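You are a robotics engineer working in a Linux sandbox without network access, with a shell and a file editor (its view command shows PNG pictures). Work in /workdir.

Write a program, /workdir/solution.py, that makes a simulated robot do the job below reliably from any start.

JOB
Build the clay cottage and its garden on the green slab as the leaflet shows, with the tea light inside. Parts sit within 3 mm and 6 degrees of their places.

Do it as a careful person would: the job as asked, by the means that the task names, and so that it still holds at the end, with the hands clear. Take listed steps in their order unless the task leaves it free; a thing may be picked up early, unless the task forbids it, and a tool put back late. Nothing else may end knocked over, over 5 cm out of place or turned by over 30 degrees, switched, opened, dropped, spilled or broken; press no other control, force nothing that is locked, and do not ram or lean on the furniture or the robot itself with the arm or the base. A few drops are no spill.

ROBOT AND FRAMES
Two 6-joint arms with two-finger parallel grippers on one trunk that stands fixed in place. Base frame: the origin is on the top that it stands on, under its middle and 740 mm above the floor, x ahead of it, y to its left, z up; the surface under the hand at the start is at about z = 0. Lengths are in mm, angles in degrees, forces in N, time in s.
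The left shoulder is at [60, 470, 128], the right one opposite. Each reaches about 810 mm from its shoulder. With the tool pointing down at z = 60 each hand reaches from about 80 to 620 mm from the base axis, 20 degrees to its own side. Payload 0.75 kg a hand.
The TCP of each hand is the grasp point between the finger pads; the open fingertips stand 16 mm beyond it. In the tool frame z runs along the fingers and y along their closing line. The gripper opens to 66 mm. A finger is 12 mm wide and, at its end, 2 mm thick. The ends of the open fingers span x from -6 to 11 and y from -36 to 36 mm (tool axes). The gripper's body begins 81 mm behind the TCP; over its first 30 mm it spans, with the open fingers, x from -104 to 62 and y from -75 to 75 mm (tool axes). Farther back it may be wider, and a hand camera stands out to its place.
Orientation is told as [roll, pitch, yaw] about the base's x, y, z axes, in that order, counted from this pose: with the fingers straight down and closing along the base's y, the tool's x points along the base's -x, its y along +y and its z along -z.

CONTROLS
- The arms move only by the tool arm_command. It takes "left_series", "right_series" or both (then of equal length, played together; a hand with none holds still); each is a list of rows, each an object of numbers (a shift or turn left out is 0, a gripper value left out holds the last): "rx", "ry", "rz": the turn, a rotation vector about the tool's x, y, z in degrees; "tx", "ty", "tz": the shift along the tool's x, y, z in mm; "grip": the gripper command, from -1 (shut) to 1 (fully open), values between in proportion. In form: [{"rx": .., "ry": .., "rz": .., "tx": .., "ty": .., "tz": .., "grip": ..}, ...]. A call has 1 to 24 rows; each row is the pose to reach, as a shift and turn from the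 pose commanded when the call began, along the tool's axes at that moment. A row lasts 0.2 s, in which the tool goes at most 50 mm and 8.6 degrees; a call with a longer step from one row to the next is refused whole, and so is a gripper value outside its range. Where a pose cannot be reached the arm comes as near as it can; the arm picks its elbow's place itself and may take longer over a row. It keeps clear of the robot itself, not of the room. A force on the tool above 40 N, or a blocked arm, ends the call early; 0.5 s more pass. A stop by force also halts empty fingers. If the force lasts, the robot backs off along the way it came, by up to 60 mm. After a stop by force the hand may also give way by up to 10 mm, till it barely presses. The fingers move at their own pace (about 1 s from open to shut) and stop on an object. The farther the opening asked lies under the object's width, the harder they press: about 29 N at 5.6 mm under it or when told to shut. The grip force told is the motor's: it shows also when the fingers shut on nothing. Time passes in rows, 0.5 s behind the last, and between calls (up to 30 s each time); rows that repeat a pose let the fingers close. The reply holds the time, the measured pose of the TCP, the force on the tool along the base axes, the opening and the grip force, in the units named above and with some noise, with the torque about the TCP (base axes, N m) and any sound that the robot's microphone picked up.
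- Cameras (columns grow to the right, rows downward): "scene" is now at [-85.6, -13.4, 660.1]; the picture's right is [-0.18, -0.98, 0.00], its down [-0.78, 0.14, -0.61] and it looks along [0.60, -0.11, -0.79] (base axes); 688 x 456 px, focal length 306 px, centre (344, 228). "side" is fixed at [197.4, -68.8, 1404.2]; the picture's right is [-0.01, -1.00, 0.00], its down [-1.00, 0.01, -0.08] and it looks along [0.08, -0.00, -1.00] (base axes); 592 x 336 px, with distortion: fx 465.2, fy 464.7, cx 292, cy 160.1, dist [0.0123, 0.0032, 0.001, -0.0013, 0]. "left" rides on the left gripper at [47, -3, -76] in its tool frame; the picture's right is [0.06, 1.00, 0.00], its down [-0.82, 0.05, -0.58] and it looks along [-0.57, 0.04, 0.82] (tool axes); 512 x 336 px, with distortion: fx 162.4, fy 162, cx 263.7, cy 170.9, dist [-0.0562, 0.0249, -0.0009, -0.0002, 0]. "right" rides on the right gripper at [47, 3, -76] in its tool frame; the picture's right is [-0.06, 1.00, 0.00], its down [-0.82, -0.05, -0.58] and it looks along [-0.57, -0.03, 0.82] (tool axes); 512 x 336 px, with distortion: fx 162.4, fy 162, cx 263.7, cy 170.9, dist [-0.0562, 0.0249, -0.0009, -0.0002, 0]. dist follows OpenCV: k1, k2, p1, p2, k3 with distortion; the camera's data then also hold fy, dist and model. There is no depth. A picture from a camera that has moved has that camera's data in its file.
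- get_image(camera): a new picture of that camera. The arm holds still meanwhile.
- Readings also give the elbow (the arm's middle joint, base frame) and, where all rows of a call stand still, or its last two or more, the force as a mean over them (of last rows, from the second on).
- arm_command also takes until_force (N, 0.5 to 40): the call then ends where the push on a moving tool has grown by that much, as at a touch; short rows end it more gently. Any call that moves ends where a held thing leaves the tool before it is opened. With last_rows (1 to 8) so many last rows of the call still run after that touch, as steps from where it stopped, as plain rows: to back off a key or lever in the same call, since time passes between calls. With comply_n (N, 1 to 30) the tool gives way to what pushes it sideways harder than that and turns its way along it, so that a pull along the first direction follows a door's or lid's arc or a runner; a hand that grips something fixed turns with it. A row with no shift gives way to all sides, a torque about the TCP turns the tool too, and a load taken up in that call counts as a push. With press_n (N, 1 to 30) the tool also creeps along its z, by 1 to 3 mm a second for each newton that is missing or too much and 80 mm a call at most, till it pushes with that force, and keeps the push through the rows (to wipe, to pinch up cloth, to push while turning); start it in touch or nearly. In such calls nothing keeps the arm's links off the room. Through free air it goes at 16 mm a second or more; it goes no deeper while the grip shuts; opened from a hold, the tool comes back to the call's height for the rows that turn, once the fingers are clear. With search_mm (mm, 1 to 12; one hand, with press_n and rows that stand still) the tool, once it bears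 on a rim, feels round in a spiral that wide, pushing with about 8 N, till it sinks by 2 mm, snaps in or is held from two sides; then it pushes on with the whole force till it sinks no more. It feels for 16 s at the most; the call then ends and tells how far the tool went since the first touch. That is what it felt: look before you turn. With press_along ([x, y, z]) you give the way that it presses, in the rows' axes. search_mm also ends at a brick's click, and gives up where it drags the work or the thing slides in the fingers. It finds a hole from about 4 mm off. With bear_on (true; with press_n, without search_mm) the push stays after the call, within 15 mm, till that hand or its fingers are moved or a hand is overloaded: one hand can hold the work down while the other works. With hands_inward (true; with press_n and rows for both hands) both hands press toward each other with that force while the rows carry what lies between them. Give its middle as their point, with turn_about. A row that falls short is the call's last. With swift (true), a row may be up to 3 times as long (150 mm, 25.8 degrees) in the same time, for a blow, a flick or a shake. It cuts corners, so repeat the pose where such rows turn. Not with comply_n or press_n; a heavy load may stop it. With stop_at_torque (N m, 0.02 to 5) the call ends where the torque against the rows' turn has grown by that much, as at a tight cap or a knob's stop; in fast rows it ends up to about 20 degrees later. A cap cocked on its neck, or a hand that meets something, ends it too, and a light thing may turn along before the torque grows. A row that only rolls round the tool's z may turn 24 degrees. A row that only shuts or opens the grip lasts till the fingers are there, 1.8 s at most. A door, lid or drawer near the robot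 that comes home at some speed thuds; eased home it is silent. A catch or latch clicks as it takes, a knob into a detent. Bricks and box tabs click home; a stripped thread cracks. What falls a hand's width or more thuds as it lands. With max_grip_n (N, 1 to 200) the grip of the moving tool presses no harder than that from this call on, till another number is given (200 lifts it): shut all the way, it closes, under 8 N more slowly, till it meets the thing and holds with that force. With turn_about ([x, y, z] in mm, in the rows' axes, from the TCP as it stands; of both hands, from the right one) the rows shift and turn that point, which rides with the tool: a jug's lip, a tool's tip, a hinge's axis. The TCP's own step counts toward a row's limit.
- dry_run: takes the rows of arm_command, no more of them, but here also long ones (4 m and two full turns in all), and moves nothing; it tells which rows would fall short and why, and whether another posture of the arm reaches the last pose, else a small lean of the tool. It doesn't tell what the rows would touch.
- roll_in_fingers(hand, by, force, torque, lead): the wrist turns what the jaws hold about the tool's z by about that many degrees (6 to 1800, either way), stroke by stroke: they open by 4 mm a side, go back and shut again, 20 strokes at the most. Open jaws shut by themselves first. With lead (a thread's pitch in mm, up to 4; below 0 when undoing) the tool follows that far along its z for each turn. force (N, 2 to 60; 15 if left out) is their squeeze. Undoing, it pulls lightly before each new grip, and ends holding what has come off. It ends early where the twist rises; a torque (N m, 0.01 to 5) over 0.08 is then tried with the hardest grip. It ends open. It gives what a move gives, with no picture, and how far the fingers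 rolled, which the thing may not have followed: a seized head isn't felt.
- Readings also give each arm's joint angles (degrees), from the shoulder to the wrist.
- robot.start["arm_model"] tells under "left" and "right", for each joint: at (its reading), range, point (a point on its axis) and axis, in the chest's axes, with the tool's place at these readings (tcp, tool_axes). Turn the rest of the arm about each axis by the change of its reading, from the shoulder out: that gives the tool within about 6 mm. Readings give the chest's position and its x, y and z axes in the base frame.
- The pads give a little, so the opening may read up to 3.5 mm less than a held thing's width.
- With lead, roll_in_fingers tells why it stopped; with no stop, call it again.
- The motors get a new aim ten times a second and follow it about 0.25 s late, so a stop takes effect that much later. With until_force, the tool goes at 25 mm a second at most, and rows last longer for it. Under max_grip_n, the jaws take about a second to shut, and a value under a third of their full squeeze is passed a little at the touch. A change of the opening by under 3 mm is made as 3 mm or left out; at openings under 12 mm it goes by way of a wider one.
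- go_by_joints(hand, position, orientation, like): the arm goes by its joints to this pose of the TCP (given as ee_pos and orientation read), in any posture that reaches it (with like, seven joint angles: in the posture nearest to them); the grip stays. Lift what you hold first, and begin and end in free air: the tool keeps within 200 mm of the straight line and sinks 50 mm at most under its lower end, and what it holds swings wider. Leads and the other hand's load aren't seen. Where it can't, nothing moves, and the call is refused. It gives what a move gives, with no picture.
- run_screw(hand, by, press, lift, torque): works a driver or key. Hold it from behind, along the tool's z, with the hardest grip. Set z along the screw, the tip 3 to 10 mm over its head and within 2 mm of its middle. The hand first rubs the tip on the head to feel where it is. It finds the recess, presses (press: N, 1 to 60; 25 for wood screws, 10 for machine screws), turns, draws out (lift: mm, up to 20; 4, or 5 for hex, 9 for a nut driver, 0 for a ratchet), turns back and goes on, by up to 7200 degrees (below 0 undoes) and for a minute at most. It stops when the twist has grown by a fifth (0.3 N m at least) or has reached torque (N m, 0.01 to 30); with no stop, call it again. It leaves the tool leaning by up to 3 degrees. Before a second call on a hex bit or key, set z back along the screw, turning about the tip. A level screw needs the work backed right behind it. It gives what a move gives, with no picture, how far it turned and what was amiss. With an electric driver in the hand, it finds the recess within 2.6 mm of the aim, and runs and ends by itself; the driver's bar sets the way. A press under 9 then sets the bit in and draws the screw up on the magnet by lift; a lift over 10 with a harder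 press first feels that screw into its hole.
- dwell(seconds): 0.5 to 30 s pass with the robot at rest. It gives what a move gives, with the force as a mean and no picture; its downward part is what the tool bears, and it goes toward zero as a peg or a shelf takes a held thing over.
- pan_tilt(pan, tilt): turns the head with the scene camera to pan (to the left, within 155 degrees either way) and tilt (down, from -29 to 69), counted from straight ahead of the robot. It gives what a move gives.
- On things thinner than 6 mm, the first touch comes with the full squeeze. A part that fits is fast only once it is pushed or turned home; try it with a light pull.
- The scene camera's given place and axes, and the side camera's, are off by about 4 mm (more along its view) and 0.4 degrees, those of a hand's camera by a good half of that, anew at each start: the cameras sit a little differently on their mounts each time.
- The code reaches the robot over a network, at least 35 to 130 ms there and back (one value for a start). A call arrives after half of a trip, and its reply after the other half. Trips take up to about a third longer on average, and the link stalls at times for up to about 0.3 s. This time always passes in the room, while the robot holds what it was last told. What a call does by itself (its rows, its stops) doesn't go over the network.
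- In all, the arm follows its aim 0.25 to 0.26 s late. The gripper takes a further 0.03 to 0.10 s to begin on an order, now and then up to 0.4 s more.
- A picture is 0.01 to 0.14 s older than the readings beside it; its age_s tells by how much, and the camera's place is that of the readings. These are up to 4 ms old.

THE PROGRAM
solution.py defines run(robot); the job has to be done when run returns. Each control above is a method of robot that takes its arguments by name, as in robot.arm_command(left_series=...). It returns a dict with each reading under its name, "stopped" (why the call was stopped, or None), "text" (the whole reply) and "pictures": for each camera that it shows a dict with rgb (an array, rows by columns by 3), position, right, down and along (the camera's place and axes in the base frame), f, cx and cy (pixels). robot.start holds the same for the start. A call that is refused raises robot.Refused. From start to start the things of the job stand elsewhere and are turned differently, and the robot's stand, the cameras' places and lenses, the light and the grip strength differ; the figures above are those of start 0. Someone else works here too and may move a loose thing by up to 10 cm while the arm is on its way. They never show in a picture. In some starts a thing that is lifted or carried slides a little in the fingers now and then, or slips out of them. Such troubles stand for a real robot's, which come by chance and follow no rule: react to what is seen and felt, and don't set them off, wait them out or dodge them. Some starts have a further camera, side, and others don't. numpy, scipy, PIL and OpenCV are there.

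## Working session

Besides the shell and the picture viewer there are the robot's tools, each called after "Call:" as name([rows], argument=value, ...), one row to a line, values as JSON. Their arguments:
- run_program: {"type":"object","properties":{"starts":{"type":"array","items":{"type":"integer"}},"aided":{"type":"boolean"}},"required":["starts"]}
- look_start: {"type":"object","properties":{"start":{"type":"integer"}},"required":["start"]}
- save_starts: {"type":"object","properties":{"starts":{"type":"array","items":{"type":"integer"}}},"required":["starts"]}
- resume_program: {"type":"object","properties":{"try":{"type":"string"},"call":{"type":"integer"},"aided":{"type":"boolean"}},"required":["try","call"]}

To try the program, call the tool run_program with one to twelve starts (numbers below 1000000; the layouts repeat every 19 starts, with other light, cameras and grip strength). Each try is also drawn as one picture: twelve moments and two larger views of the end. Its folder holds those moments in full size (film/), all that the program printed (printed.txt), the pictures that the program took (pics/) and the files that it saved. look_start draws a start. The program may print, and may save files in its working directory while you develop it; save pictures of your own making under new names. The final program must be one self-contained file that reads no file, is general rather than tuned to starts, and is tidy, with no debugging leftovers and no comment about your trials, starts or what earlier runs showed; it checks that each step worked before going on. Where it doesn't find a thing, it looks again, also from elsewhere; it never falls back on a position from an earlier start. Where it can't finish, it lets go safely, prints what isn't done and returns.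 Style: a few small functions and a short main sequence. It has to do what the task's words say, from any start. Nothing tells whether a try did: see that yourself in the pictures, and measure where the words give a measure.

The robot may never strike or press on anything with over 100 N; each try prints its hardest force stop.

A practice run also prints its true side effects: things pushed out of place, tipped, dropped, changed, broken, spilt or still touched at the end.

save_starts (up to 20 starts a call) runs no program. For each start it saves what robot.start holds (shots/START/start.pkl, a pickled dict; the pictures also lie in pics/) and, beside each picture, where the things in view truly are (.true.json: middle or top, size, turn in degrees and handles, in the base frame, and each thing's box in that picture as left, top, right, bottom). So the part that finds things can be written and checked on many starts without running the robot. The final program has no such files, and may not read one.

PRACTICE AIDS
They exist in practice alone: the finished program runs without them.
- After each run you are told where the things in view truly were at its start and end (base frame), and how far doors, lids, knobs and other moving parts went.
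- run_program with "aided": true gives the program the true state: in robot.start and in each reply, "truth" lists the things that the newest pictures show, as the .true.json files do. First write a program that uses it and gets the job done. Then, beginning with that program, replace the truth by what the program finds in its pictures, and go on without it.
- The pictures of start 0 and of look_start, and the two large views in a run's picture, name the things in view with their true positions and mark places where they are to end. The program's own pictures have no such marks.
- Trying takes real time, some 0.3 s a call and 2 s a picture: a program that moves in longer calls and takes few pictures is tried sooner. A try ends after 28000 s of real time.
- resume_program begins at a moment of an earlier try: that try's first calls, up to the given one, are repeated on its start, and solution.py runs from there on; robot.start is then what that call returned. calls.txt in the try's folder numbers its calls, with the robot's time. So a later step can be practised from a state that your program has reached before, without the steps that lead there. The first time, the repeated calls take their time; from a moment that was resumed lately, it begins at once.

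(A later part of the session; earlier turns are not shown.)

Call:
run_program(starts=[390,391,392,393,394,395,396,397,398,399])

```text
start 390: the program ran to its end; ended at 1380 s after 736 calls; force stops 0; side effects: none; picture: runs/030_start390/film.png
truly, at the start (base frame, mm): green clay garden slab middle [354.0, 18.0, 19.0], turned -77.0 degrees; battery tea light middle [208.0, -103.0, 26.0], turned 163.0 degrees; cottage back wall middle [476.0, 230.0, 46.0], turned -90.0 degrees; cottage doorway wall middle [421.0, 230.0, 46.0], turned -90.0 degrees; blue clay door middle [256.0, 230.0, 42.0], turned -90.0 degrees; cottage gable wall middle [366.0, 230.0, 57.0], turned -90.0 degrees; cottage gable wall middle [311.0, 230.0, 57.0], turned -90.0 degrees; red clay roof middle [456.0, -210.0, 41.0], turned -90.0 degrees; square clay chimney middle [511.0, -394.0, 25.0], turned 139.0 degrees; clay tree trunk middle [446.0, -385.0, 44.0], turned -90.0 degrees; clay tree crown middle [341.0, -200.0, 30.0], turned -90.0 degrees; white clay fence middle [381.0, -355.0, 36.0], turned -90.0 degrees; red clay toadstool middle [253.0, -157.0, 27.0], turned 25.0 degrees; red clay toadstool middle [188.0, -393.0, 9.0], turned 97.0 degrees; red clay toadstool middle [195.0, -234.0, 18.0], turned 11.0 degrees; cottage ware board middle [371.0, 0.0, 5.0], turned -90.0 degrees
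truly, at the end (base frame, mm): green clay garden slab middle [354.0, 18.0, 19.0], turned -77.0 degrees; battery tea light middle [365.0, 52.0, 40.0], turned -172.0 degrees; cottage back wall middle [396.0, 58.0, 49.0], turned -77.0 degrees; cottage doorway wall middle [334.0, 44.0, 49.0], turned -77.0 degrees; blue clay door middle [331.0, 58.0, 40.0], turned -77.0 degrees; cottage gable wall middle [375.0, 9.0, 71.0], turned 13.0 degrees; cottage gable wall middle [356.0, 93.0, 71.0], turned 13.0 degrees; red clay roof middle [365.0, 52.0, 103.0], turned -77.0 degrees; square clay chimney middle [371.0, 26.0, 139.0], turned -167.0 degrees; clay tree trunk middle [406.0, -50.0, 46.0], turned 32.0 degrees; clay tree crown middle [406.0, -50.0, 84.0], turned -137.0 degrees; white clay fence middle [311.0, -51.0, 38.0], turned 103.0 degrees; red clay toadstool middle [281.0, 92.0, 35.0], turned -92.0 degrees; red clay toadstool middle [356.0, -72.0, 35.0], turned -174.0 degrees; red clay toadstool middle [288.0, 7.0, 35.0], turned 173.0 degrees; garden pieces block middle [361.0, -355.0, 18.0], turned -90.0 degrees
The cottage and its garden are built.

start 391: the program ran to its end; ended at 1442 s after 790 calls; force stops 0; side effects: none; picture: runs/030_start391/film.png
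truly, at the start (base frame, mm): green clay garden slab middle [361.0, 0.0, 19.0], turned -90.0 degrees; battery tea light middle [266.0, -207.0, 26.0], turned 136.0 degrees; cottage back wall middle [476.0, 230.0, 46.0], turned -90.0 degrees; cottage doorway wall middle [421.0, 230.0, 46.0], turned -90.0 degrees; blue clay door middle [256.0, 230.0, 42.0], turned -90.0 degrees; cottage gable wall middle [366.0, 230.0, 57.0], turned -90.0 degrees; cottage gable wall middle [311.0, 230.0, 57.0], turned -90.0 degrees; red clay roof middle [456.0, -210.0, 41.0], turned -90.0 degrees; square clay chimney middle [509.0, -430.0, 25.0], turned 105.0 degrees; clay tree trunk middle [446.0, -385.0, 44.0], turned -90.0 degrees; clay tree crown middle [341.0, -200.0, 30.0], turned -90.0 degrees; white clay fence middle [381.0, -355.0, 36.0], turned -90.0 degrees; red clay toadstool middle [285.0, -142.0, 27.0], turned -40.0 degrees; red clay toadstool middle [181.0, -177.0, 18.0], turned 110.0 degrees; red clay toadstool middle [178.0, -397.0, 18.0], turned -38.0 degrees; slab rack middle [371.0, 230.0, 18.0], turned -90.0 degrees
truly, at the end (base frame, mm): green clay garden slab middle [361.0, 1.0, 19.0], turned -90.0 degrees; battery tea light middle [380.0, 31.0, 40.0], turned 60.0 degrees; cottage back wall middle [411.0, 31.0, 49.0], turned -90.0 degrees; cottage doorway wall middle [347.0, 31.0, 49.0], turned -90.0 degrees; blue clay door middle [348.0, 45.0, 40.0], turned -90.0 degrees; cottage gable wall middle [380.0, -12.0, 71.0], turned 0.0 degrees; cottage gable wall middle [380.0, 74.0, 71.0], turned 0.0 degrees; red clay roof middle [380.0, 31.0, 103.0], turned -90.0 degrees; square clay chimney middle [380.0, 5.0, 139.0], turned 91.0 degrees; clay tree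 trunk middle [396.0, -77.0, 46.0], turned 23.0 degrees; clay tree crown middle [396.0, -77.0, 84.0], turned -142.0 degrees; white clay fence middle [304.0, -57.0, 38.0], turned -90.0 degrees; red clay toadstool middle [307.0, 89.0, 35.0], turned -121.0 degrees; red clay toadstool middle [295.0, 4.0, 35.0], turned -85.0 degrees; red clay toadstool middle [343.0, -87.0, 35.0], turned 16.0 degrees; garden pieces block middle [360.0, -355.0, 18.0], turned -90.0 degrees
Trying again: the toadstool is not where it was seen.
The cottage and its garden are built.

start 392: the program ran to its end; ended at 1409 s after 734 calls; force stops 0; side effects: none; picture: runs/030_start392/film.png
truly, at the start (base frame, mm): green clay garden slab middle [401.0, -31.0, 19.0], turned -173.0 degrees; battery tea light middle [172.0, 4.0, 17.0], turned -134.0 degrees; cottage back wall middle [476.0, 180.0, 46.0], turned -90.0 degrees; cottage doorway wall middle [421.0, 180.0, 46.0], turned -90.0 degrees; blue clay door middle [256.0, 180.0, 42.0], turned -90.0 degrees; cottage gable wall middle [366.0, 180.0, 57.0], turned -90.0 degrees; cottage gable wall middle [311.0, 180.0, 57.0], turned -90.0 degrees; red clay roof middle [467.0, -223.0, 41.0], turned -103.0 degrees; square clay chimney middle [417.0, -513.0, 16.0], turned 26.0 degrees; clay tree trunk middle [446.0, -435.0, 44.0], turned -90.0 degrees; clay tree crown middle [341.0, -250.0, 30.0], turned -90.0 degrees; white clay fence middle [381.0, -405.0, 36.0], turned -90.0 degrees; red clay toadstool middle [230.0, -105.0, 27.0], turned 69.0 degrees; red clay toadstool middle [229.0, -315.0, 27.0], turned -143.0 degrees; red clay toadstool middle [188.0, -347.0, 18.0], turned 4.0 degrees; slab rack middle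 [371.0, 180.0, 18.0], turned -90.0 degrees
truly, at the end (base frame, mm): green clay garden slab middle [401.0, -31.0, 19.0], turned -173.0 degrees; battery tea light middle [433.0, -45.0, 40.0], turned -122.0 degrees; cottage back wall middle [438.0, -78.0, 49.0], turned -173.0 degrees; cottage doorway wall middle [429.0, -14.0, 49.0], turned -172.0 degrees; blue clay door middle [443.0, -12.0, 40.0], turned -173.0 degrees; cottage gable wall middle [476.0, -40.0, 71.0], turned -82.0 degrees; cottage gable wall middle [391.0, -52.0, 71.0], turned -82.0 degrees; red clay roof middle [433.0, -46.0, 103.0], turned -172.0 degrees; square clay chimney middle [407.0, -50.0, 139.0], turned 97.0 degrees; clay tree trunk middle [328.0, -76.0, 46.0], turned 44.0 degrees; clay tree crown middle [328.0, -76.0, 84.0], turned -172.0 degrees; white clay fence middle [336.0, 19.0, 38.0], turned 7.0 degrees; red clay toadstool middle [482.0, 34.0, 35.0], turned 85.0 degrees; red clay toadstool middle [396.0, 36.0, 35.0], turned 72.0 degrees; red clay toadstool middle [311.0, -25.0, 35.0], turned 111.0 degrees; garden pieces block middle [361.0, -405.0, 18.0], turned -90.0 degrees
The cottage and its garden are built.

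start 393: the program ran to its end; ended at 1393 s after 725 calls; force stops 0; side effects: none; picture: runs/030_start393/film.png
truly, at the start (base frame, mm): green clay garden slab middle [368.0, 18.0, 19.0], turned -75.0 degrees; battery tea light middle [220.0, -26.0, 26.0], turned 33.0 degrees; cottage back wall middle [476.0, 230.0, 46.0], turned -90.0 degrees; cottage doorway wall middle [421.0, 230.0, 46.0], turned -90.0 degrees; blue clay door middle [256.0, 230.0, 42.0], turned -90.0 degrees; cottage gable wall middle [366.0, 230.0, 57.0], turned -90.0 degrees; cottage gable wall middle [311.0, 230.0, 57.0], turned -90.0 degrees; red clay roof middle [456.0, -210.0, 41.0], turned -90.0 degrees; square clay chimney middle [522.0, -337.0, 25.0], turned 60.0 degrees; clay tree trunk middle [446.0, -385.0, 44.0], turned -90.0 degrees; clay tree crown middle [341.0, -200.0, 30.0], turned -90.0 degrees; white clay fence middle [381.0, -355.0, 36.0], turned -90.0 degrees; red clay toadstool middle [175.0, -220.0, 18.0], turned 58.0 degrees; red clay toadstool middle [261.0, -225.0, 27.0], turned -105.0 degrees; red clay toadstool middle [193.0, -137.0, 18.0], turned -161.0 degrees; slab rack middle [371.0, 230.0, 18.0], turned -90.0 degrees
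truly, at the end (base frame, mm): green clay garden slab middle [368.0, 18.0, 19.0], turned -75.0 degrees; battery tea light middle [378.0, 51.0, 40.0], turned 35.0 degrees; cottage back wall middle [409.0, 60.0, 49.0], turned -75.0 degrees; cottage doorway wall middle [347.0, 43.0, 49.0], turned -75.0 degrees; blue clay door middle [344.0, 56.0, 40.0], turned -75.0 degrees; cottage gable wall middle [389.0, 9.0, 71.0], turned 15.0 degrees; cottage gable wall middle [367.0, 93.0, 71.0], turned 15.0 degrees; red clay roof middle [378.0, 51.0, 103.0], turned -75.0 degrees; square clay chimney middle [385.0, 26.0, 139.0], turned -165.0 degrees; clay tree trunk middle [422.0, -48.0, 46.0], turned 39.0 degrees; clay tree crown middle [423.0, -49.0, 84.0], turned 35.0 degrees; white clay fence middle [327.0, -54.0, 38.0], turned 105.0 degrees; red clay toadstool middle [374.0, -71.0, 35.0], turned -62.0 degrees; red clay toadstool middle [303.0, 4.0, 35.0], turned 102.0 degrees; red clay toadstool middle [293.0, 88.0, 35.0], turned 46.0 degrees; garden pieces block middle [361.0, -355.0, 18.0], turned -90.0 degrees
Trying again: the crown is not where it was seen.
The cottage and its garden are built.

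start 394: the program ran to its end; ended at 1378 s after 741 calls; force stops 0; side effects: none; picture: runs/030_start394/film.png
truly, at the start (base frame, mm): green clay garden slab middle [378.0, -58.0, 19.0], turned -95.0 degrees; battery tea light middle [227.0, -102.0, 26.0], turned 38.0 degrees; cottage back wall middle [476.0, 180.0, 46.0], turned -90.0 degrees; cottage doorway wall middle [421.0, 180.0, 46.0], turned -90.0 degrees; blue clay door middle [256.0, 180.0, 42.0], turned -90.0 degrees; cottage gable wall middle [366.0, 180.0, 57.0], turned -90.0 degrees; cottage gable wall middle [311.0, 180.0, 57.0], turned -90.0 degrees; red clay roof middle [456.0, -260.0, 41.0], turned -90.0 degrees; square clay chimney middle [378.0, -533.0, 16.0], turned -12.0 degrees; clay tree trunk middle [446.0, -435.0, 44.0], turned -90.0 degrees; clay tree crown middle [341.0, -250.0, 30.0], turned -90.0 degrees; white clay fence middle [381.0, -405.0, 36.0], turned -90.0 degrees; red clay toadstool middle [177.0, -381.0, 18.0], turned 7.0 degrees; red clay toadstool middle [209.0, -449.0, 27.0], turned -16.0 degrees; red clay toadstool middle [164.0, -330.0, 18.0], turned 170.0 degrees; cottage ware board middle [371.0, -50.0, 5.0], turned -90.0 degrees
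truly, at the end (base frame, mm): green clay garden slab middle [378.0, -58.0, 19.0], turned -95.0 degrees; battery tea light middle [399.0, -29.0, 40.0], turned -77.0 degrees; cottage back wall middle [430.0, -32.0, 49.0], turned -95.0 degrees; cottage doorway wall middle [367.0, -27.0, 49.0], turned -95.0 degrees; blue clay door middle [368.0, -13.0, 40.0], turned -95.0 degrees; cottage gable wall middle [395.0, -73.0, 71.0], turned -5.0 degrees; cottage gable wall middle [402.0, 13.0, 71.0], turned -5.0 degrees; red clay roof middle [399.0, -30.0, 103.0], turned -95.0 degrees; square clay chimney middle [397.0, -56.0, 139.0], turned 175.0 degrees; clay tree trunk middle [406.0, -138.0, 46.0], turned 22.0 degrees; clay tree crown middle [407.0, -139.0, 84.0], turned 18.0 degrees; white clay fence middle [316.0, -111.0, 38.0], turned 85.0 degrees; red clay toadstool middle [312.0, -49.0, 35.0], turned 134.0 degrees; red clay toadstool middle [352.0, -144.0, 35.0], turned 130.0 degrees; red clay toadstool middle [331.0, 34.0, 35.0], turned -134.0 degrees; garden pieces block middle [362.0, -405.0, 18.0], turned -90.0 degrees
Trying again: the right arm didn't get there (out of reach).
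The cottage and its garden are built.

start 395: the program ran to its end; ended at 1396 s after 742 calls; force stops 0; side effects: none; picture: runs/030_start395/film.png
truly, at the start (base frame, mm): green clay garden slab middle [325.0, 8.0, 19.0], turned -63.0 degrees; battery tea light middle [64.0, -181.0, 17.0], turned 96.0 degrees; cottage back wall middle [426.0, 230.0, 46.0], turned -90.0 degrees; cottage doorway wall middle [371.0, 230.0, 46.0], turned -90.0 degrees; blue clay door middle [206.0, 230.0, 42.0], turned -90.0 degrees; cottage gable wall middle [316.0, 230.0, 57.0], turned -90.0 degrees; cottage gable wall middle [261.0, 230.0, 57.0], turned -90.0 degrees; red clay roof middle [406.0, -210.0, 41.0], turned -90.0 degrees; square clay chimney middle [435.0, -463.0, 10.0], turned 172.0 degrees; clay tree trunk middle [396.0, -385.0, 44.0], turned -90.0 degrees; clay tree crown middle [291.0, -200.0, 30.0], turned -90.0 degrees; white clay fence middle [331.0, -355.0, 36.0], turned -90.0 degrees; red clay toadstool middle [158.0, -306.0, 27.0], turned 35.0 degrees; red clay toadstool middle [220.0, -216.0, 27.0], turned 118.0 degrees; red clay toadstool middle [276.0, -355.0, 33.0], turned -90.0 degrees; slab rack middle [321.0, 230.0, 18.0], turned -90.0 degrees
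truly, at the end (base frame, mm): green clay garden slab middle [325.0, 8.0, 19.0], turned -63.0 degrees; battery tea light middle [328.0, 43.0, 40.0], turned -21.0 degrees; cottage back wall middle [357.0, 58.0, 49.0], turned -63.0 degrees; cottage doorway wall middle [300.0, 29.0, 49.0], turned -63.0 degrees; blue clay door middle [293.0, 41.0, 40.0], turned -63.0 degrees; cottage gable wall middle [348.0, 5.0, 71.0], turned 27.0 degrees; cottage gable wall middle [309.0, 82.0, 71.0], turned 27.0 degrees; red clay roof middle [328.0, 44.0, 103.0], turned -63.0 degrees; square clay chimney middle [340.0, 20.0, 139.0], turned 28.0 degrees; clay tree trunk middle [392.0, -46.0, 46.0], turned 44.0 degrees; clay tree crown middle [392.0, -45.0, 84.0], turned -131.0 degrees; white clay fence middle [300.0, -69.0, 38.0], turned 117.0 degrees; red clay toadstool middle [264.0, -19.0, 35.0], turned -131.0 degrees; red clay toadstool middle [237.0, 62.0, 35.0], turned -1.0 degrees; red clay toadstool middle [349.0, -78.0, 35.0], turned -4.0 degrees; garden pieces block middle [311.0, -355.0, 18.0], turned -90.0 degrees
Trying again: the chimney is not to be made out in the fingers.
The cottage and its garden are built.

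start 396: the program ran to its end; ended at 1306 s after 711 calls; force stops 0; side effects: none; picture: runs/030_start396/film.png
truly, at the start (base frame, mm): green clay garden slab middle [361.0, 0.0, 19.0], turned -90.0 degrees; battery tea light middle [239.0, 11.0, 26.0], turned 11.0 degrees; cottage back wall middle [476.0, 230.0, 46.0], turned -90.0 degrees; cottage doorway wall middle [421.0, 230.0, 46.0], turned -90.0 degrees; blue clay door middle [256.0, 230.0, 42.0], turned -90.0 degrees; cottage gable wall middle [366.0, 230.0, 57.0], turned -90.0 degrees; cottage gable wall middle [311.0, 230.0, 57.0], turned -90.0 degrees; red clay roof middle [456.0, -210.0, 41.0], turned -90.0 degrees; square clay chimney middle [568.0, -326.0, 10.0], turned -92.0 degrees; clay tree trunk middle [446.0, -385.0, 44.0], turned -90.0 degrees; clay tree crown middle [341.0, -200.0, 30.0], turned -90.0 degrees; white clay fence middle [381.0, -355.0, 36.0], turned -90.0 degrees; red clay toadstool middle [172.0, -202.0, 18.0], turned 35.0 degrees; red clay toadstool middle [253.0, -221.0, 27.0], turned -173.0 degrees; red clay toadstool middle [170.0, -321.0, 18.0], turned -50.0 degrees; slab rack middle [371.0, 230.0, 18.0], turned -90.0 degrees
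truly, at the end (base frame, mm): green clay garden slab middle [361.0, 0.0, 19.0], turned -90.0 degrees; battery tea light middle [379.0, 30.0, 40.0], turned 29.0 degrees; cottage back wall middle [412.0, 30.0, 49.0], turned -90.0 degrees; cottage doorway wall middle [348.0, 30.0, 49.0], turned -90.0 degrees; blue clay door middle [348.0, 44.0, 40.0], turned -90.0 degrees; cottage gable wall middle [380.0, -13.0, 71.0], turned 0.0 degrees; cottage gable wall middle [380.0, 72.0, 71.0], turned 0.0 degrees; red clay roof middle [380.0, 31.0, 103.0], turned -90.0 degrees; square clay chimney middle [380.0, 5.0, 139.0], turned 89.0 degrees; clay tree trunk middle [396.0, -78.0, 46.0], turned 21.0 degrees; clay tree crown middle [397.0, -78.0, 84.0], turned -142.0 degrees; white clay fence middle [303.0, -57.0, 38.0], turned 90.0 degrees; red clay toadstool middle [306.0, 89.0, 35.0], turned -93.0 degrees; red clay toadstool middle [294.0, 4.0, 35.0], turned 23.0 degrees; red clay toadstool middle [343.0, -88.0, 35.0], turned 172.0 degrees; garden pieces block middle [361.0, -355.0, 18.0], turned -90.0 degrees
The cottage and its garden are built.

start 397: the program ran to its end; ended at 1381 s after 729 calls; force stops 0; side effects: none; picture: runs/030_start397/film.png
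truly, at the start (base frame, mm): green clay garden slab middle [404.0, 17.0, 19.0], turned -179.0 degrees; battery tea light middle [152.0, -215.0, 17.0], turned 31.0 degrees; cottage back wall middle [476.0, 230.0, 46.0], turned -90.0 degrees; cottage doorway wall middle [421.0, 230.0, 46.0], turned -90.0 degrees; blue clay door middle [256.0, 230.0, 42.0], turned -90.0 degrees; cottage gable wall middle [366.0, 230.0, 57.0], turned -90.0 degrees; cottage gable wall middle [311.0, 230.0, 57.0], turned -90.0 degrees; red clay roof middle [456.0, -210.0, 41.0], turned -90.0 degrees; square clay chimney middle [566.0, -435.0, 10.0], turned 105.0 degrees; clay tree trunk middle [446.0, -385.0, 44.0], turned -90.0 degrees; clay tree crown middle [341.0, -200.0, 30.0], turned -90.0 degrees; white clay fence middle [381.0, -355.0, 36.0], turned -90.0 degrees; red clay toadstool middle [248.0, -46.0, 27.0], turned 0.0 degrees; red clay toadstool middle [210.0, -328.0, 27.0], turned -142.0 degrees; red clay toadstool middle [189.0, -270.0, 18.0], turned 81.0 degrees; slab rack middle [371.0, 230.0, 18.0], turned -90.0 degrees
truly, at the end (base frame, mm): green clay garden slab middle [404.0, 17.0, 19.0], turned -179.0 degrees; battery tea light middle [435.0, 0.0, 40.0], turned -74.0 degrees; cottage back wall middle [435.0, -32.0, 49.0], turned 1.0 degrees; cottage doorway wall middle [434.0, 32.0, 49.0], turned -179.0 degrees; blue clay door middle [448.0, 32.0, 40.0], turned 1.0 degrees; cottage gable wall middle [478.0, 1.0, 71.0], turned -89.0 degrees; cottage gable wall middle [392.0, -1.0, 71.0], turned -89.0 degrees; red clay roof middle [435.0, 0.0, 103.0], turned -179.0 degrees; square clay chimney middle [408.0, 0.0, 139.0], turned 91.0 degrees; clay tree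 trunk middle [327.0, -19.0, 46.0], turned 26.0 degrees; clay tree crown middle [327.0, -19.0, 84.0], turned -172.0 degrees; white clay fence middle [345.0, 74.0, 38.0], turned 1.0 degrees; red clay toadstool middle [491.0, 74.0, 35.0], turned -34.0 degrees; red clay toadstool middle [316.0, 34.0, 35.0], turned -111.0 degrees; red clay toadstool middle [406.0, 84.0, 35.0], turned 33.0 degrees; garden pieces block middle [361.0, -355.0, 18.0], turned -90.0 degrees
The cottage and its garden are built.

start 398: the program ran to its end; ended at 1440 s after 787 calls; force stops 0; side effects: none; picture: runs/030_start398/film.png
truly, at the start (base frame, mm): green clay garden slab middle [363.0, -51.0, 19.0], turned -173.0 degrees; battery tea light middle [73.0, -134.0, 17.0], turned -115.0 degrees; cottage back wall middle [426.0, 180.0, 46.0], turned -90.0 degrees; cottage doorway wall middle [371.0, 180.0, 46.0], turned -90.0 degrees; blue clay door middle [206.0, 180.0, 42.0], turned -90.0 degrees; cottage gable wall middle [316.0, 180.0, 57.0], turned -90.0 degrees; cottage gable wall middle [261.0, 180.0, 57.0], turned -90.0 degrees; red clay roof middle [406.0, -260.0, 41.0], turned -90.0 degrees; square clay chimney middle [511.0, -326.0, 16.0], turned 113.0 degrees; clay tree trunk middle [396.0, -435.0, 44.0], turned -90.0 degrees; clay tree crown middle [291.0, -250.0, 30.0], turned -90.0 degrees; white clay fence middle [331.0, -405.0, 36.0], turned -90.0 degrees; red clay toadstool middle [142.0, -138.0, 18.0], turned -118.0 degrees; red clay toadstool middle [137.0, -288.0, 9.0], turned -101.0 degrees; red clay toadstool middle [276.0, -405.0, 33.0], turned -90.0 degrees; slab rack middle [321.0, 180.0, 18.0], turned -90.0 degrees
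truly, at the end (base frame, mm): green clay garden slab middle [363.0, -51.0, 19.0], turned -173.0 degrees; battery tea light middle [395.0, -65.0, 40.0], turned -154.0 degrees; cottage back wall middle [399.0, -97.0, 49.0], turned -173.0 degrees; cottage doorway wall middle [392.0, -33.0, 49.0], turned -173.0 degrees; blue clay door middle [405.0, -32.0, 40.0], turned -173.0 degrees; cottage gable wall middle [438.0, -60.0, 71.0], turned -83.0 degrees; cottage gable wall middle [353.0, -71.0, 71.0], turned -83.0 degrees; red clay roof middle [396.0, -65.0, 103.0], turned -173.0 degrees; square clay chimney middle [370.0, -68.0, 139.0], turned 7.0 degrees; clay tree trunk middle [290.0, -94.0, 46.0], turned 38.0 degrees; clay tree crown middle [291.0, -94.0, 84.0], turned 179.0 degrees; white clay fence middle [299.0, 1.0, 38.0], turned 7.0 degrees; red clay toadstool middle [444.0, 14.0, 35.0], turned -81.0 degrees; red clay toadstool middle [359.0, 16.0, 35.0], turned 48.0 degrees; red clay toadstool middle [274.0, -43.0, 35.0], turned 0.0 degrees; garden pieces block middle [310.0, -405.0, 18.0], turned -90.0 degrees
The cottage and its garden are built.

start 399: the program ran to its end; ended at 1477 s after 772 calls; force stops 0; side effects: none; picture: runs/030_start399/film.png
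truly, at the start (base frame, mm): green clay garden slab middle [401.0, -7.0, 19.0], turned -96.0 degrees; battery tea light middle [268.0, 23.0, 26.0], turned -106.0 degrees; cottage back wall middle [476.0, 230.0, 46.0], turned -90.0 degrees; cottage doorway wall middle [421.0, 230.0, 46.0], turned -90.0 degrees; blue clay door middle [256.0, 230.0, 42.0], turned -90.0 degrees; cottage gable wall middle [366.0, 230.0, 57.0], turned -90.0 degrees; cottage gable wall middle [311.0, 230.0, 57.0], turned -90.0 degrees; red clay roof middle [456.0, -210.0, 41.0], turned -90.0 degrees; square clay chimney middle [534.0, -340.0, 25.0], turned 136.0 degrees; clay tree trunk middle [446.0, -385.0, 44.0], turned -90.0 degrees; clay tree crown middle [341.0, -200.0, 30.0], turned -90.0 degrees; white clay fence middle [381.0, -355.0, 36.0], turned -90.0 degrees; red clay toadstool middle [220.0, -264.0, 27.0], turned 65.0 degrees; red clay toadstool middle [176.0, -380.0, 18.0], turned 153.0 degrees; red clay toadstool middle [171.0, -231.0, 18.0], turned -147.0 degrees; cottage ware board middle [371.0, 0.0, 5.0], turned -90.0 degrees
truly, at the end (base frame, mm): green clay garden slab middle [401.0, -7.0, 19.0], turned -96.0 degrees; battery tea light middle [423.0, 21.0, 40.0], turned -35.0 degrees; cottage back wall middle [455.0, 18.0, 49.0], turned -96.0 degrees; cottage doorway wall middle [391.0, 25.0, 49.0], turned -96.0 degrees; blue clay door middle [392.0, 39.0, 40.0], turned -96.0 degrees; cottage gable wall middle [419.0, -22.0, 71.0], turned -6.0 degrees; cottage gable wall middle [428.0, 64.0, 71.0], turned -6.0 degrees; red clay roof middle [423.0, 22.0, 103.0], turned -96.0 degrees; square clay chimney middle [421.0, -4.0, 139.0], turned -96.0 degrees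; clay tree trunk middle [428.0, -88.0, 46.0], turned 23.0 degrees; clay tree crown middle [429.0, -87.0, 84.0], turned -149.0 degrees; white clay fence middle [338.0, -58.0, 38.0], turned -96.0 degrees; red clay toadstool middle [335.0, 4.0, 35.0], turned -99.0 degrees; red clay toadstool middle [374.0, -92.0, 35.0], turned -72.0 degrees; red clay toadstool middle [356.0, 87.0, 35.0], turned 72.0 degrees; garden pieces block middle [361.0, -355.0, 18.0], turned -90.0 degrees
Trying again: the roof is not where it was seen.
Trying again: the right arm didn't get there (out of reach).
The cottage and its garden are built.
```

```bash
cd /workdir && cat > chk030.py <<'EOF'
import numpy as np
D={
390:dict(slab=(354,18,-77),light=(365,52),back=(396,58,-77),front=(334,44,-77),door=(331,58,-77),g=[(375,9,13),(356,93,13)],roof=(365,52,-77),ch=(371,26,-167),trunk=(406,-50),crown=(406,-50),fence=(311,-51,103),t=[(281,92),(356,-72),(288,7)]),
391:dict(slab=(361,1,-90),light=(380,31),back=(411,31,-90),front=(347,31,-90),door=(348,45,-90),g=[(380,-12,0),(380,74,0)],roof=(380,31,-90),ch=(380,5,91),trunk=(396,-77),crown=(396,-77),fence=(304,-57,-90),t=[(307,89),(295,4),(343,-87)]),
392:dict(slab=(401,-31,-173),light=(433,-45),back=(438,-78,-173),front=(429,-14,-172),door=(443,-12,-173),g=[(476,-40,-82),(391,-52,-82)],roof=(433,-46,-172),ch=(407,-50,97),trunk=(328,-76),crown=(328,-76),fence=(336,19,7),t=[(482,34),(396,36),(311,-25)]),
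393:dict(slab=(368,18,-75),light=(378,51),back=(409,60,-75),front=(347,43,-75),door=(344,56,-75),g=[(389,9,15),(367,93,15)],roof=(378,51,-75),ch=(385,26,-165),trunk=(422,-48),crown=(423,-49),fence=(327,-54,105),t=[(374,-71),(303,4),(293,88)]),
394:dict(slab=(378,-58,-95),light=(399,-29),back=(430,-32,-95),front=(367,-27,-95),door=(368,-13,-95),g=[(395,-73,-5),(402,13,-5)],roof=(399,-30,-95),ch=(397,-56,175),trunk=(406,-138),crown=(407,-139),fence=(316,-111,85),t=[(312,-49),(352,-144),(331,34)]),
395:dict(slab=(325,8,-63),light=(328,43),back=(357,58,-63),front=(300,29,-63),door=(293,41,-63),g=[(348,5,27),(309,82,27)],roof=(328,44,-63),ch=(340,20,28),trunk=(392,-46),crown=(392,-45),fence=(300,-69,117),t=[(264,-19),(237,62),(349,-78)]),
396:dict(slab=(361,0,-90),light=(379,30),back=(412,30,-90),front=(348,30,-90),door=(348,44,-90),g=[(380,-13,0),(380,72,0)],roof=(380,31,-90),ch=(380,5,89),trunk=(396,-78),crown=(397,-78),fence=(303,-57,90),t=[(306,89),(294,4),(343,-88)]),
397:dict(slab=(404,17,-179),light=(435,0),back=(435,-32,1),front=(434,32,-179),door=(448,32,1),g=[(478,1,-89),(392,-1,-89)],roof=(435,0,-179),ch=(408,0,91),trunk=(327,-19),crown=(327,-19),fence=(345,74,1),t=[(491,74),(316,34),(406,84)]),
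398:dict(slab=(363,-51,-173),light=(395,-65),back=(399,-97,-173),front=(392,-33,-173),door=(405,-32,-173),g=[(438,-60,-83),(353,-71,-83)],roof=(396,-65,-173),ch=(370,-68,7),trunk=(290,-94),crown=(291,-94),fence=(299,1,7),t=[(444,14),(359,16),(274,-43)]),
399:dict(slab=(401,-7,-96),light=(423,21),back=(455,18,-96),front=(391,25,-96),door=(392,39,-96),g=[(419,-22,-6),(428,64,-6)],roof=(423,22,-96),ch=(421,-4,-96),trunk=(428,-88),crown=(429,-87),fence=(338,-58,-96),t=[(335,4),(374,-92),(356,87)]),
}
S=dict(light=[(-30,18)],back=[(-30,50)],front=[(-30,-14)],door=[(-44,-14)],g=[(13,18),(-73,18)],roof=[(-30,18)],ch=[(-4,18)],trunk=[(78,35)],crown=[(78,35)],fence=[(58,-58)],t=[(88,-18),(-3,-67),(-88,-55)])
for s,d in D.items():
    x,y,a=d['slab']; r=np.radians(a); R=np.array([[np.cos(r),np.sin(r)],[-np.sin(r),np.cos(r)]])
    out=[];ang=0
    for k,seats in S.items():
        v=d[k] if isinstance(d[k],list) else [d[k]]
        e=max(min(np.linalg.norm(R@(np.array(p[:2])-[x,y])-q) for q in seats) for p in v)
        ang=max([ang]+[abs((p[2]-a+45)%90-45) for p in v if len(p)>2])
        out.append(f'{k} {e:.1f}')
    print(s,' '.join(out),'angle',ang)
EOF
python3 chk030.py; grep -n -i "held\|stopped" runs/029_start386/calls.txt | head; head -5 runs/029_start386/calls.txt; ls runs/029_start386/pics | wc -l; ls runs/029_start386/pics | head -100 | tr '\n' ' '
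```

```text
390 light 0.7 back 0.5 front 0.4 door 0.6 g 0.9 roof 0.7 ch 0.4 trunk 0.4 crown 0.4 fence 0.7 t 1.1 angle 0
391 light 1.0 back 0.0 front 0.0 door 1.0 g 1.0 roof 1.0 ch 1.0 trunk 0.0 crown 0.0 fence 1.0 t 1.0 angle 1
392 light 0.2 back 1.5 front 0.6 door 0.3 g 1.7 roof 0.8 ch 1.6 trunk 0.8 crown 0.8 fence 0.6 t 1.2 angle 1
393 light 0.7 back 0.5 front 0.5 door 1.3 g 1.1 roof 0.7 ch 0.8 trunk 0.3 crown 1.2 fence 1.0 t 1.2 angle 0
394 light 0.8 back 0.6 front 0.3 door 0.1 g 0.5 roof 0.6 ch 0.8 trunk 0.8 crown 1.0 fence 0.9 t 0.5 angle 0
395 light 0.6 back 1.2 front 1.3 door 0.5 g 1.4 roof 1.2 ch 0.8 trunk 0.6 crown 0.7 fence 1.1 t 1.1 angle 1
396 light 0.0 back 1.0 front 1.0 door 1.0 g 1.4 roof 1.4 ch 1.4 trunk 0.0 crown 1.0 fence 1.0 t 1.0 angle 1
397 light 0.8 back 0.5 front 0.5 door 0.3 g 1.0 roof 0.8 ch 1.0 trunk 0.5 crown 0.5 fence 0.0 t 0.6 angle 0
398 light 0.2 back 0.1 front 1.0 door 0.3 g 0.9 roof 1.1 ch 0.9 trunk 1.3 crown 1.7 fence 1.6 t 1.2 angle 0
399 light 1.0 back 1.2 front 1.1 door 0.8 g 1.5 roof 1.4 ch 1.9 trunk 0.4 crown 1.8 fence 1.0 t 1.1 angle 0
1 3.1 s arm_command
2 3.9 s go_by_joints
3 8.0 s arm_command
4 8.8 s go_by_joints
5 9.9 s pan_tilt
534
000_left.json 000_left.png 000_right.json 000_right.png 000_scene.json 000_scene.png 000_side.json 000_side.png 007_scene.json 007_scene.png 011_left.json 011_left.png 016_left.json 016_left.png 020_left.json 020_left.png 025_left.json 025_left.png 031_left.json 031_left.png 035_left.json 035_left.png 039_left.json 039_left.png 043_left.json 043_left.png 048_left.json 048_left.png 055_left.json 055_left.png 062_right.json 062_right.png 065_right.json 065_right.png 069_right.json 069_right.png 072_right.json 072_right.png 078_right.json 078_right.png 082_right.json 082_right.png 085_right.json 085_right.png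 090_right.json 090_right.png 094_right.json 094_right.png 098_right.json 098_right.png 102_scene.json 102_scene.png 103_scene.json 103_scene.png 106_right.json 106_right.png 111_right.json 111_right.png 117_right.json 117_right.png 126_right.json 126_right.png 131_left.json 131_left.png 133_right.json 133_right.png 134_left.json 134_left.png 137_right.json 137_right.png 138_left.json 138_left.png 142_left.json 142_left.png 143_right.json 143_right.png 152_scene.json 152_scene.png 155_left.json 155_left.png 159_left.json 159_left.png 165_left.json 165_left.png 171_left.json 171_left.png 174_right.json 174_right.png 177_left.json 177_left.png 178_right.json 178_right.png 180_left.json 180_left.png 181_right.json 181_right.png 184_left.json 184_left.png 185_right.json 185_right.png 
```

View /workdir/runs/030_start397/film.png

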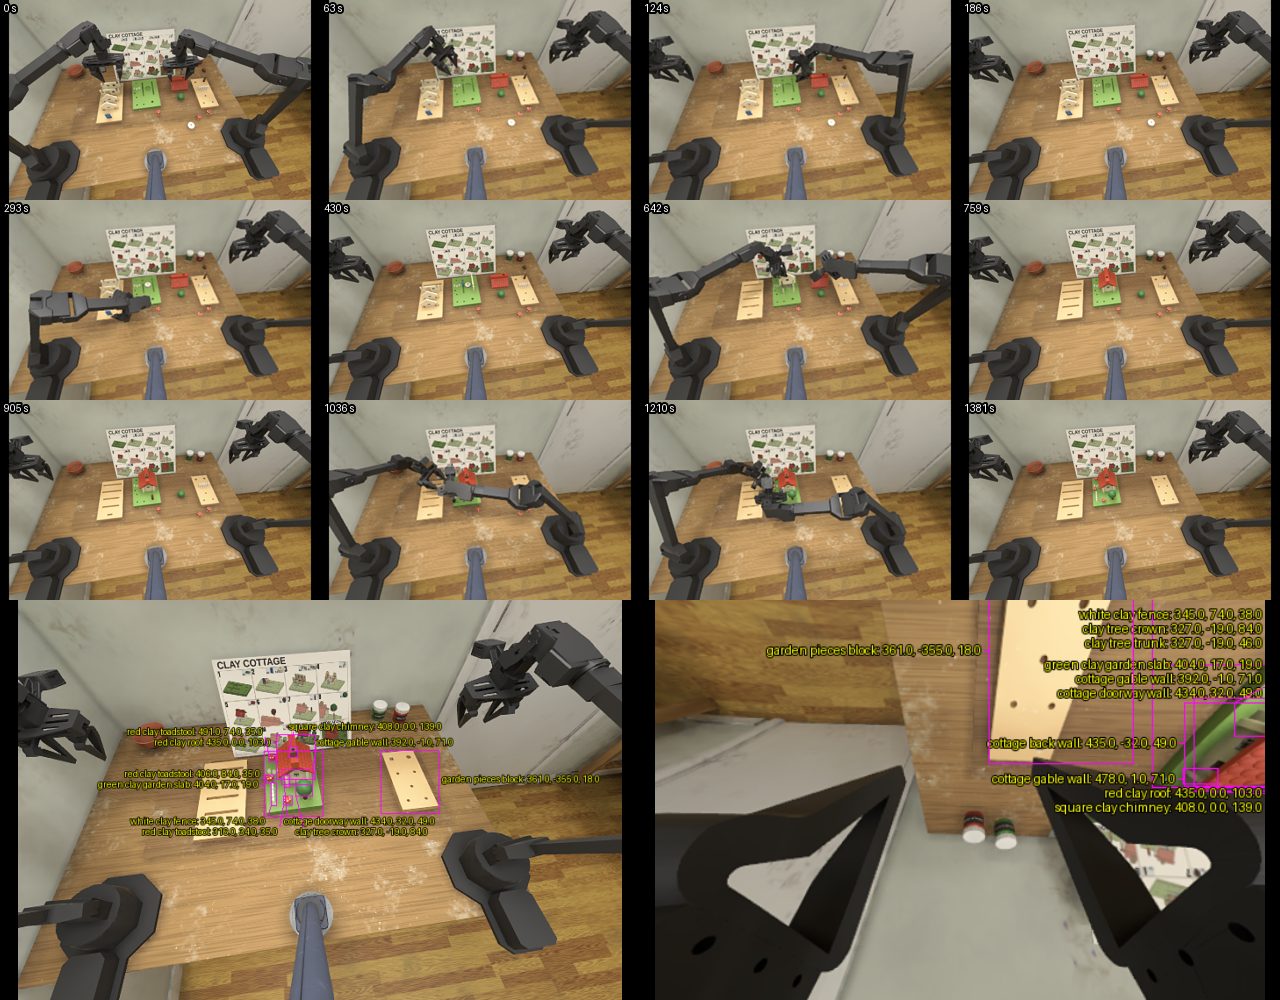

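```bash
cd /workdir && sed -n 1,220p solution.py
```

```text
"""Builds the clay cottage and its garden on the green slab.

The scene camera finds the kit, and both arms are calibrated on it with their hand cameras. Each part
is then measured from close by, picked up, lined up over its place under the eyes of both hands, set
in and checked. Lengths are in mm and angles in degrees; poses are 4x4 matrices in the base frame.
"""
import contextlib
import functools
import heapq
import itertools

import cv2
import numpy as np
from scipy import ndimage, optimize
from scipy.spatial import ConvexHull
from scipy.spatial.distance import cdist
from scipy.spatial.transform import Rotation


class Trouble(Exception):
    """A step has not worked."""


# ---------------------------------------------------------------- poses

UP = np.array([0.0, 0.0, 1.0])


def shift(x=0.0, y=0.0, z=0.0):
    T = np.eye(4)
    T[:3, 3] = x, y, z
    return T


def turn(x=0.0, y=0.0, z=0.0):
    """The turn by a rotation vector."""
    T = np.eye(4)
    T[:3, :3] = cv2.Rodrigues(np.radians([x, y, z]))[0]
    return T


def inv(T):
    out = np.eye(4)
    out[:3, :3] = T[:3, :3].T
    out[:3, 3] = -T[:3, :3].T @ T[:3, 3]
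    return out


def apply(T, points):
    return np.asarray(points) @ T[:3, :3].T + T[:3, 3]


def unit(v):
    return v / (np.linalg.norm(v, axis=-1, keepdims=True) + 1e-12)


def rotvec(T):
    return Rotation.from_matrix(T[:3, :3]).as_rotvec(degrees=True)


def nudged(T, step):
    """T shifted by step[:3] and turned about its own origin by step[3:], along the outer axes."""
    out = turn(*step[3:]) @ T
    out[:3, 3] = T[:3, 3] + step[:3]
    return out


def gap(A, B):
    """The step that nudges A into B."""
    return np.r_[B[:3, 3] - A[:3, 3], rotvec(B[:3, :3] @ A[:3, :3].T)]


def apart(A, B):
    step = gap(A, B)
    return np.linalg.norm(step[:3]), np.linalg.norm(step[3:])


def lean(T):
    return np.degrees(np.arccos(np.clip(T[2, 2], -1, 1)))


def heading(v):
    return np.degrees(np.arctan2(v[1], v[0]))


def grid(xs, ys, zs):
    return np.stack(np.meshgrid(xs, ys, zs), -1).reshape(-1, 3).astype(float)


# ---------------------------------------------------------------- solids

def rect(x0, x1, y0, y1):
    return [(x0, y0), (x1, y0), (x1, y1), (x0, y1)]


def oval(x, y, rx, ry=None, n=20):
    a = np.arange(n) * 2 * np.pi / n
    grow = 1 + (np.pi / n) ** 2 / 3
    return list(zip(x + grow * rx * np.cos(a), y + grow * (ry or rx) * np.sin(a)))


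def level(loop, z):
    return np.array([(x, y, z) for x, y in loop], float)


def band(low, high, colour):
    n = len(low)
    return [([np.array([low[i], low[(i + 1) % n], high[(i + 1) % n], high[i]])], colour) for i in range(n)]


def loft(rings, colour):
    """The faces (loops, colour) of a solid through anticlockwise rings, given from the bottom up."""
    faces = [([rings[0][::-1]], colour)]
    for low, high in zip(rings, rings[1:]):
        faces += band(low, high, colour)
    return faces + [([rings[-1]], colour)]


def lathe(profile, colour, x=0.0, n=20):
    return loft([level(oval(x, 0, r, n=n), z) for r, z in profile], colour)


def prism(loop, z0, z1, colour, pockets=(), paints=()):
    """An upright prism with pockets (loop, depth) and painted patches (loop, colour) on top."""
    faces = loft([level(loop, z0), level(loop, z1)], colour)
    bottom, top = faces[0][0], faces[-1][0]
    for hole, depth in pockets:
        top.append(level(hole[::-1], z1))
        faces += band(level(hole[::-1], z1 - depth), top[-1], colour)
        if depth < z1 - z0:
            faces.append(([level(hole, z1 - depth)], colour))
        else:
            bottom.append(level(hole, z0))
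    for patch, paint in paints:
        top.append(level(patch[::-1], z1))
        faces.append(([level(patch, z1)], paint))
    return faces


def moved(T, faces):
    return [([apply(T, loop) for loop in loops], colour) for loops, colour in faces]


def panel(outline, thickness, colour, windows=()):
    """A standing plate with its outline in x and z."""
    half = thickness / 2
    return moved(turn(x=90), prism(outline, -half, half, colour, [(w, thickness) for w in windows]))


def mirrored(half):
    """A whole outline from its right half, given from the bottom up."""
    return list(half) + [(-x, z) for x, z in half[::-1] if x]


class Solid:
    """A polyhedron with its edges in short pieces; it tells what it hides and how far off points are."""

    FACETS = unit(np.array([d for d in itertools.product(range(-2, 3), repeat=3) if np.gcd.reduce(d) == 1]))

    def __init__(self, faces):
        a = np.vstack([loop for loops, _ in faces for loop in loops])
        b = np.vstack([np.roll(loop, -1, 0) for loops, _ in faces for loop in loops])
        owner = np.repeat(np.arange(len(faces)), [sum(map(len, loops)) for loops, _ in faces])
        first = np.searchsorted(owner, np.arange(len(faces)))
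        self.corners, self.owner = a, owner
        self.colours = np.array([colour for _, colour in faces])
        areas = np.add.reduceat(np.cross(a, b), first) / 2
        self.normals, self.volume = unit(areas), (areas * a[first]).sum() / 3
        self.offsets = (self.normals * a[first]).sum(1)
        self.u = unit(np.cross(self.normals, [0.31, 0.57, 0.76]))
        self.v = np.cross(self.normals, self.u)
        self.flat = [(p * axis[owner]).sum(1) for p in (a, b) for axis in (self.u, self.v)]
        self.low, self.high = a.min(0), a.max(0)
        index = {tuple(key): i for i, key in enumerate(np.round(np.c_[a, b], 3) + 0.0)}
        twin = np.array([index.get(tuple(key), -1) for key in np.round(np.c_[b, a], 3) + 0.0])
        edges = np.flatnonzero(twin > np.arange(len(a)))
        counts = np.ceil(np.linalg.norm(b - a, axis=1)[edges] / 8).astype(int)
        edges = np.repeat(edges, counts)
        self.pieces = [a[edges] + (b - a)[edges] * np.concatenate([(np.arange(n) + end) / n for n in counts])[:, None]
                       for end in (0, 1)]
        self.sides = np.c_[owner[edges], owner[twin[edges]]]
        bend = (self.normals[self.sides[:, 0]] * self.normals[self.sides[:, 1]]).sum(1)
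        self.painted = self.colours[self.sides[:, 0]] != self.colours[self.sides[:, 1]]
        self.sharp = (bend < 0.75) | self.painted
        dots = np.vstack([a, self.pieces[0]])
        self.dots = dots[np.unique(np.round(dots / 4), axis=0, return_index=True)[1]]
        self.facets = np.unique(np.vstack([self.FACETS, ConvexHull(a).equations[:, :3]]).round(3), axis=0)
        self.hull = (a @ self.facets.T).max(0)
        self.middle = (self.low + self.high) / 2

    def distance(self, points, radii, far):
        """The least distance of balls from the solid's hull, in its own frame, or far if it is more."""
        near = np.maximum(self.low - points, points - self.high).max(1) - radii < far
        return np.min((points[near] @ self.facets.T - self.hull).max(1) - radii[near], initial=far)

    def hides(self, eye, points):
        """Which of the points lie behind the solid as seen from the eye, all in its own frame."""
        rays = points - eye + 1e-9
        t0, t1 = (self.low - eye) / rays, (self.high - eye) / rays
        stop = 1 - 0.4 / np.linalg.norm(rays, axis=1)
        enter, leave = np.minimum(t0, t1).max(1), np.maximum(t0, t1).min(1)
        near = (enter < np.minimum(leave, stop)) & (leave > 0)
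        out = np.zeros(len(points), bool)
        height = self.normals @ eye - self.offsets
        front = np.flatnonzero(height > 0)
        if near.any() and len(front):
            rays = rays[near].T
            t = -height[front, None] / np.minimum(self.normals[front] @ rays, -1e-9)
            u, v = ((axis[front] @ eye)[:, None] + t * (axis[front] @ rays) for axis in (self.u, self.v))
            rim = np.flatnonzero(height[self.owner] > 0)
            face = np.searchsorted(front, self.owner[rim])
            ua, va, ub, vb = (c[rim, None] for c in self.flat)
            v = v[face]
            crossed = ((va > v) != (vb > v)) & (u[face] < ua + (v - va) * ((ub - ua) / (vb - va + 1e-12)))
            inside = np.logical_xor.reduceat(crossed, np.searchsorted(face, np.arange(len(front))))
            out[near] = (inside & (t < stop[near])).any(0)
        return out


# ---------------------------------------------------------------- the kit
```

```bash
cd /workdir && ls runs/029_start386/pics | grep scene.png | tr '\n' ' '; echo; ls runs/030_start397/pics | grep png | sed -n 25,75p | tr '\n' ' '; echo; cat mont.py | head -30
```

```text
000_scene.png 007_scene.png 102_scene.png 103_scene.png 152_scene.png 199_scene.png 247_scene.png 300_scene.png 350_scene.png 370_scene.png 419_scene.png 472_scene.png 525_scene.png 570_scene.png 614_scene.png 675_scene.png 716_scene.png 762_scene.png 781_scene.png 800_scene.png 
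098_right.png 100_scene.png 101_scene.png 104_right.png 109_right.png 115_right.png 123_right.png 126_left.png 128_right.png 129_left.png 131_right.png 132_left.png 135_right.png 136_left.png 139_left.png 140_right.png 147_scene.png 150_left.png 154_left.png 160_left.png 168_left.png 173_right.png 175_left.png 176_right.png 178_left.png 179_right.png 181_left.png 182_right.png 184_left.png 185_right.png 188_left.png 189_right.png 197_scene.png 200_left.png 204_left.png 209_left.png 218_left.png 223_right.png 227_left.png 228_right.png 230_left.png 231_right.png 233_left.png 234_right.png 237_left.png 238_right.png 247_scene.png 250_left.png 253_left.png 260_left.png 265_left.png 
import sys,cv2,numpy as np
def mont(files,out,cols=3,scale=1.0,rot=False,crop=None):
    ims=[]
    for f in files:
        im=cv2.imread(f) if isinstance(f,str) else f
        if crop: im=im[crop[1]:crop[3],crop[0]:crop[2]]
        if rot: im=im[::-1,::-1]
        im=cv2.resize(im,None,fx=scale,fy=scale,interpolation=cv2.INTER_CUBIC if scale>=1 else cv2.INTER_AREA)
        if isinstance(f,str): cv2.putText(im,f.split('/')[-1][:-4],(3,14),0,0.5,(0,255,255),1)
        ims.append(im)
    h=max(i.shape[0] for i in ims);w=max(i.shape[1] for i in ims)
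    ims=[cv2.copyMakeBorder(i,0,h-i.shape[0],0,w-i.shape[1],0) for i in ims]
    cols=min(cols,len(ims))
    while len(ims)%cols: ims.append(ims[0]*0)
    cv2.imwrite(out,np.vstack([np.hstack(ims[i:i+cols]) for i in range(0,len(ims),cols)]))
if __name__=='__main__':
    import argparse
    a=argparse.ArgumentParser();a.add_argument('files',nargs='+');a.add_argument('-o',default='v/m.png');a.add_argument('-c',type=int,default=3);a.add_argument('-s',type=float,default=1);a.add_argument('-r',action='store_true');a.add_argument('--crop',type=int,nargs=4)
    a=a.parse_args();mont(a.files,a.o,a.c,a.s,a.r,a.crop)
```

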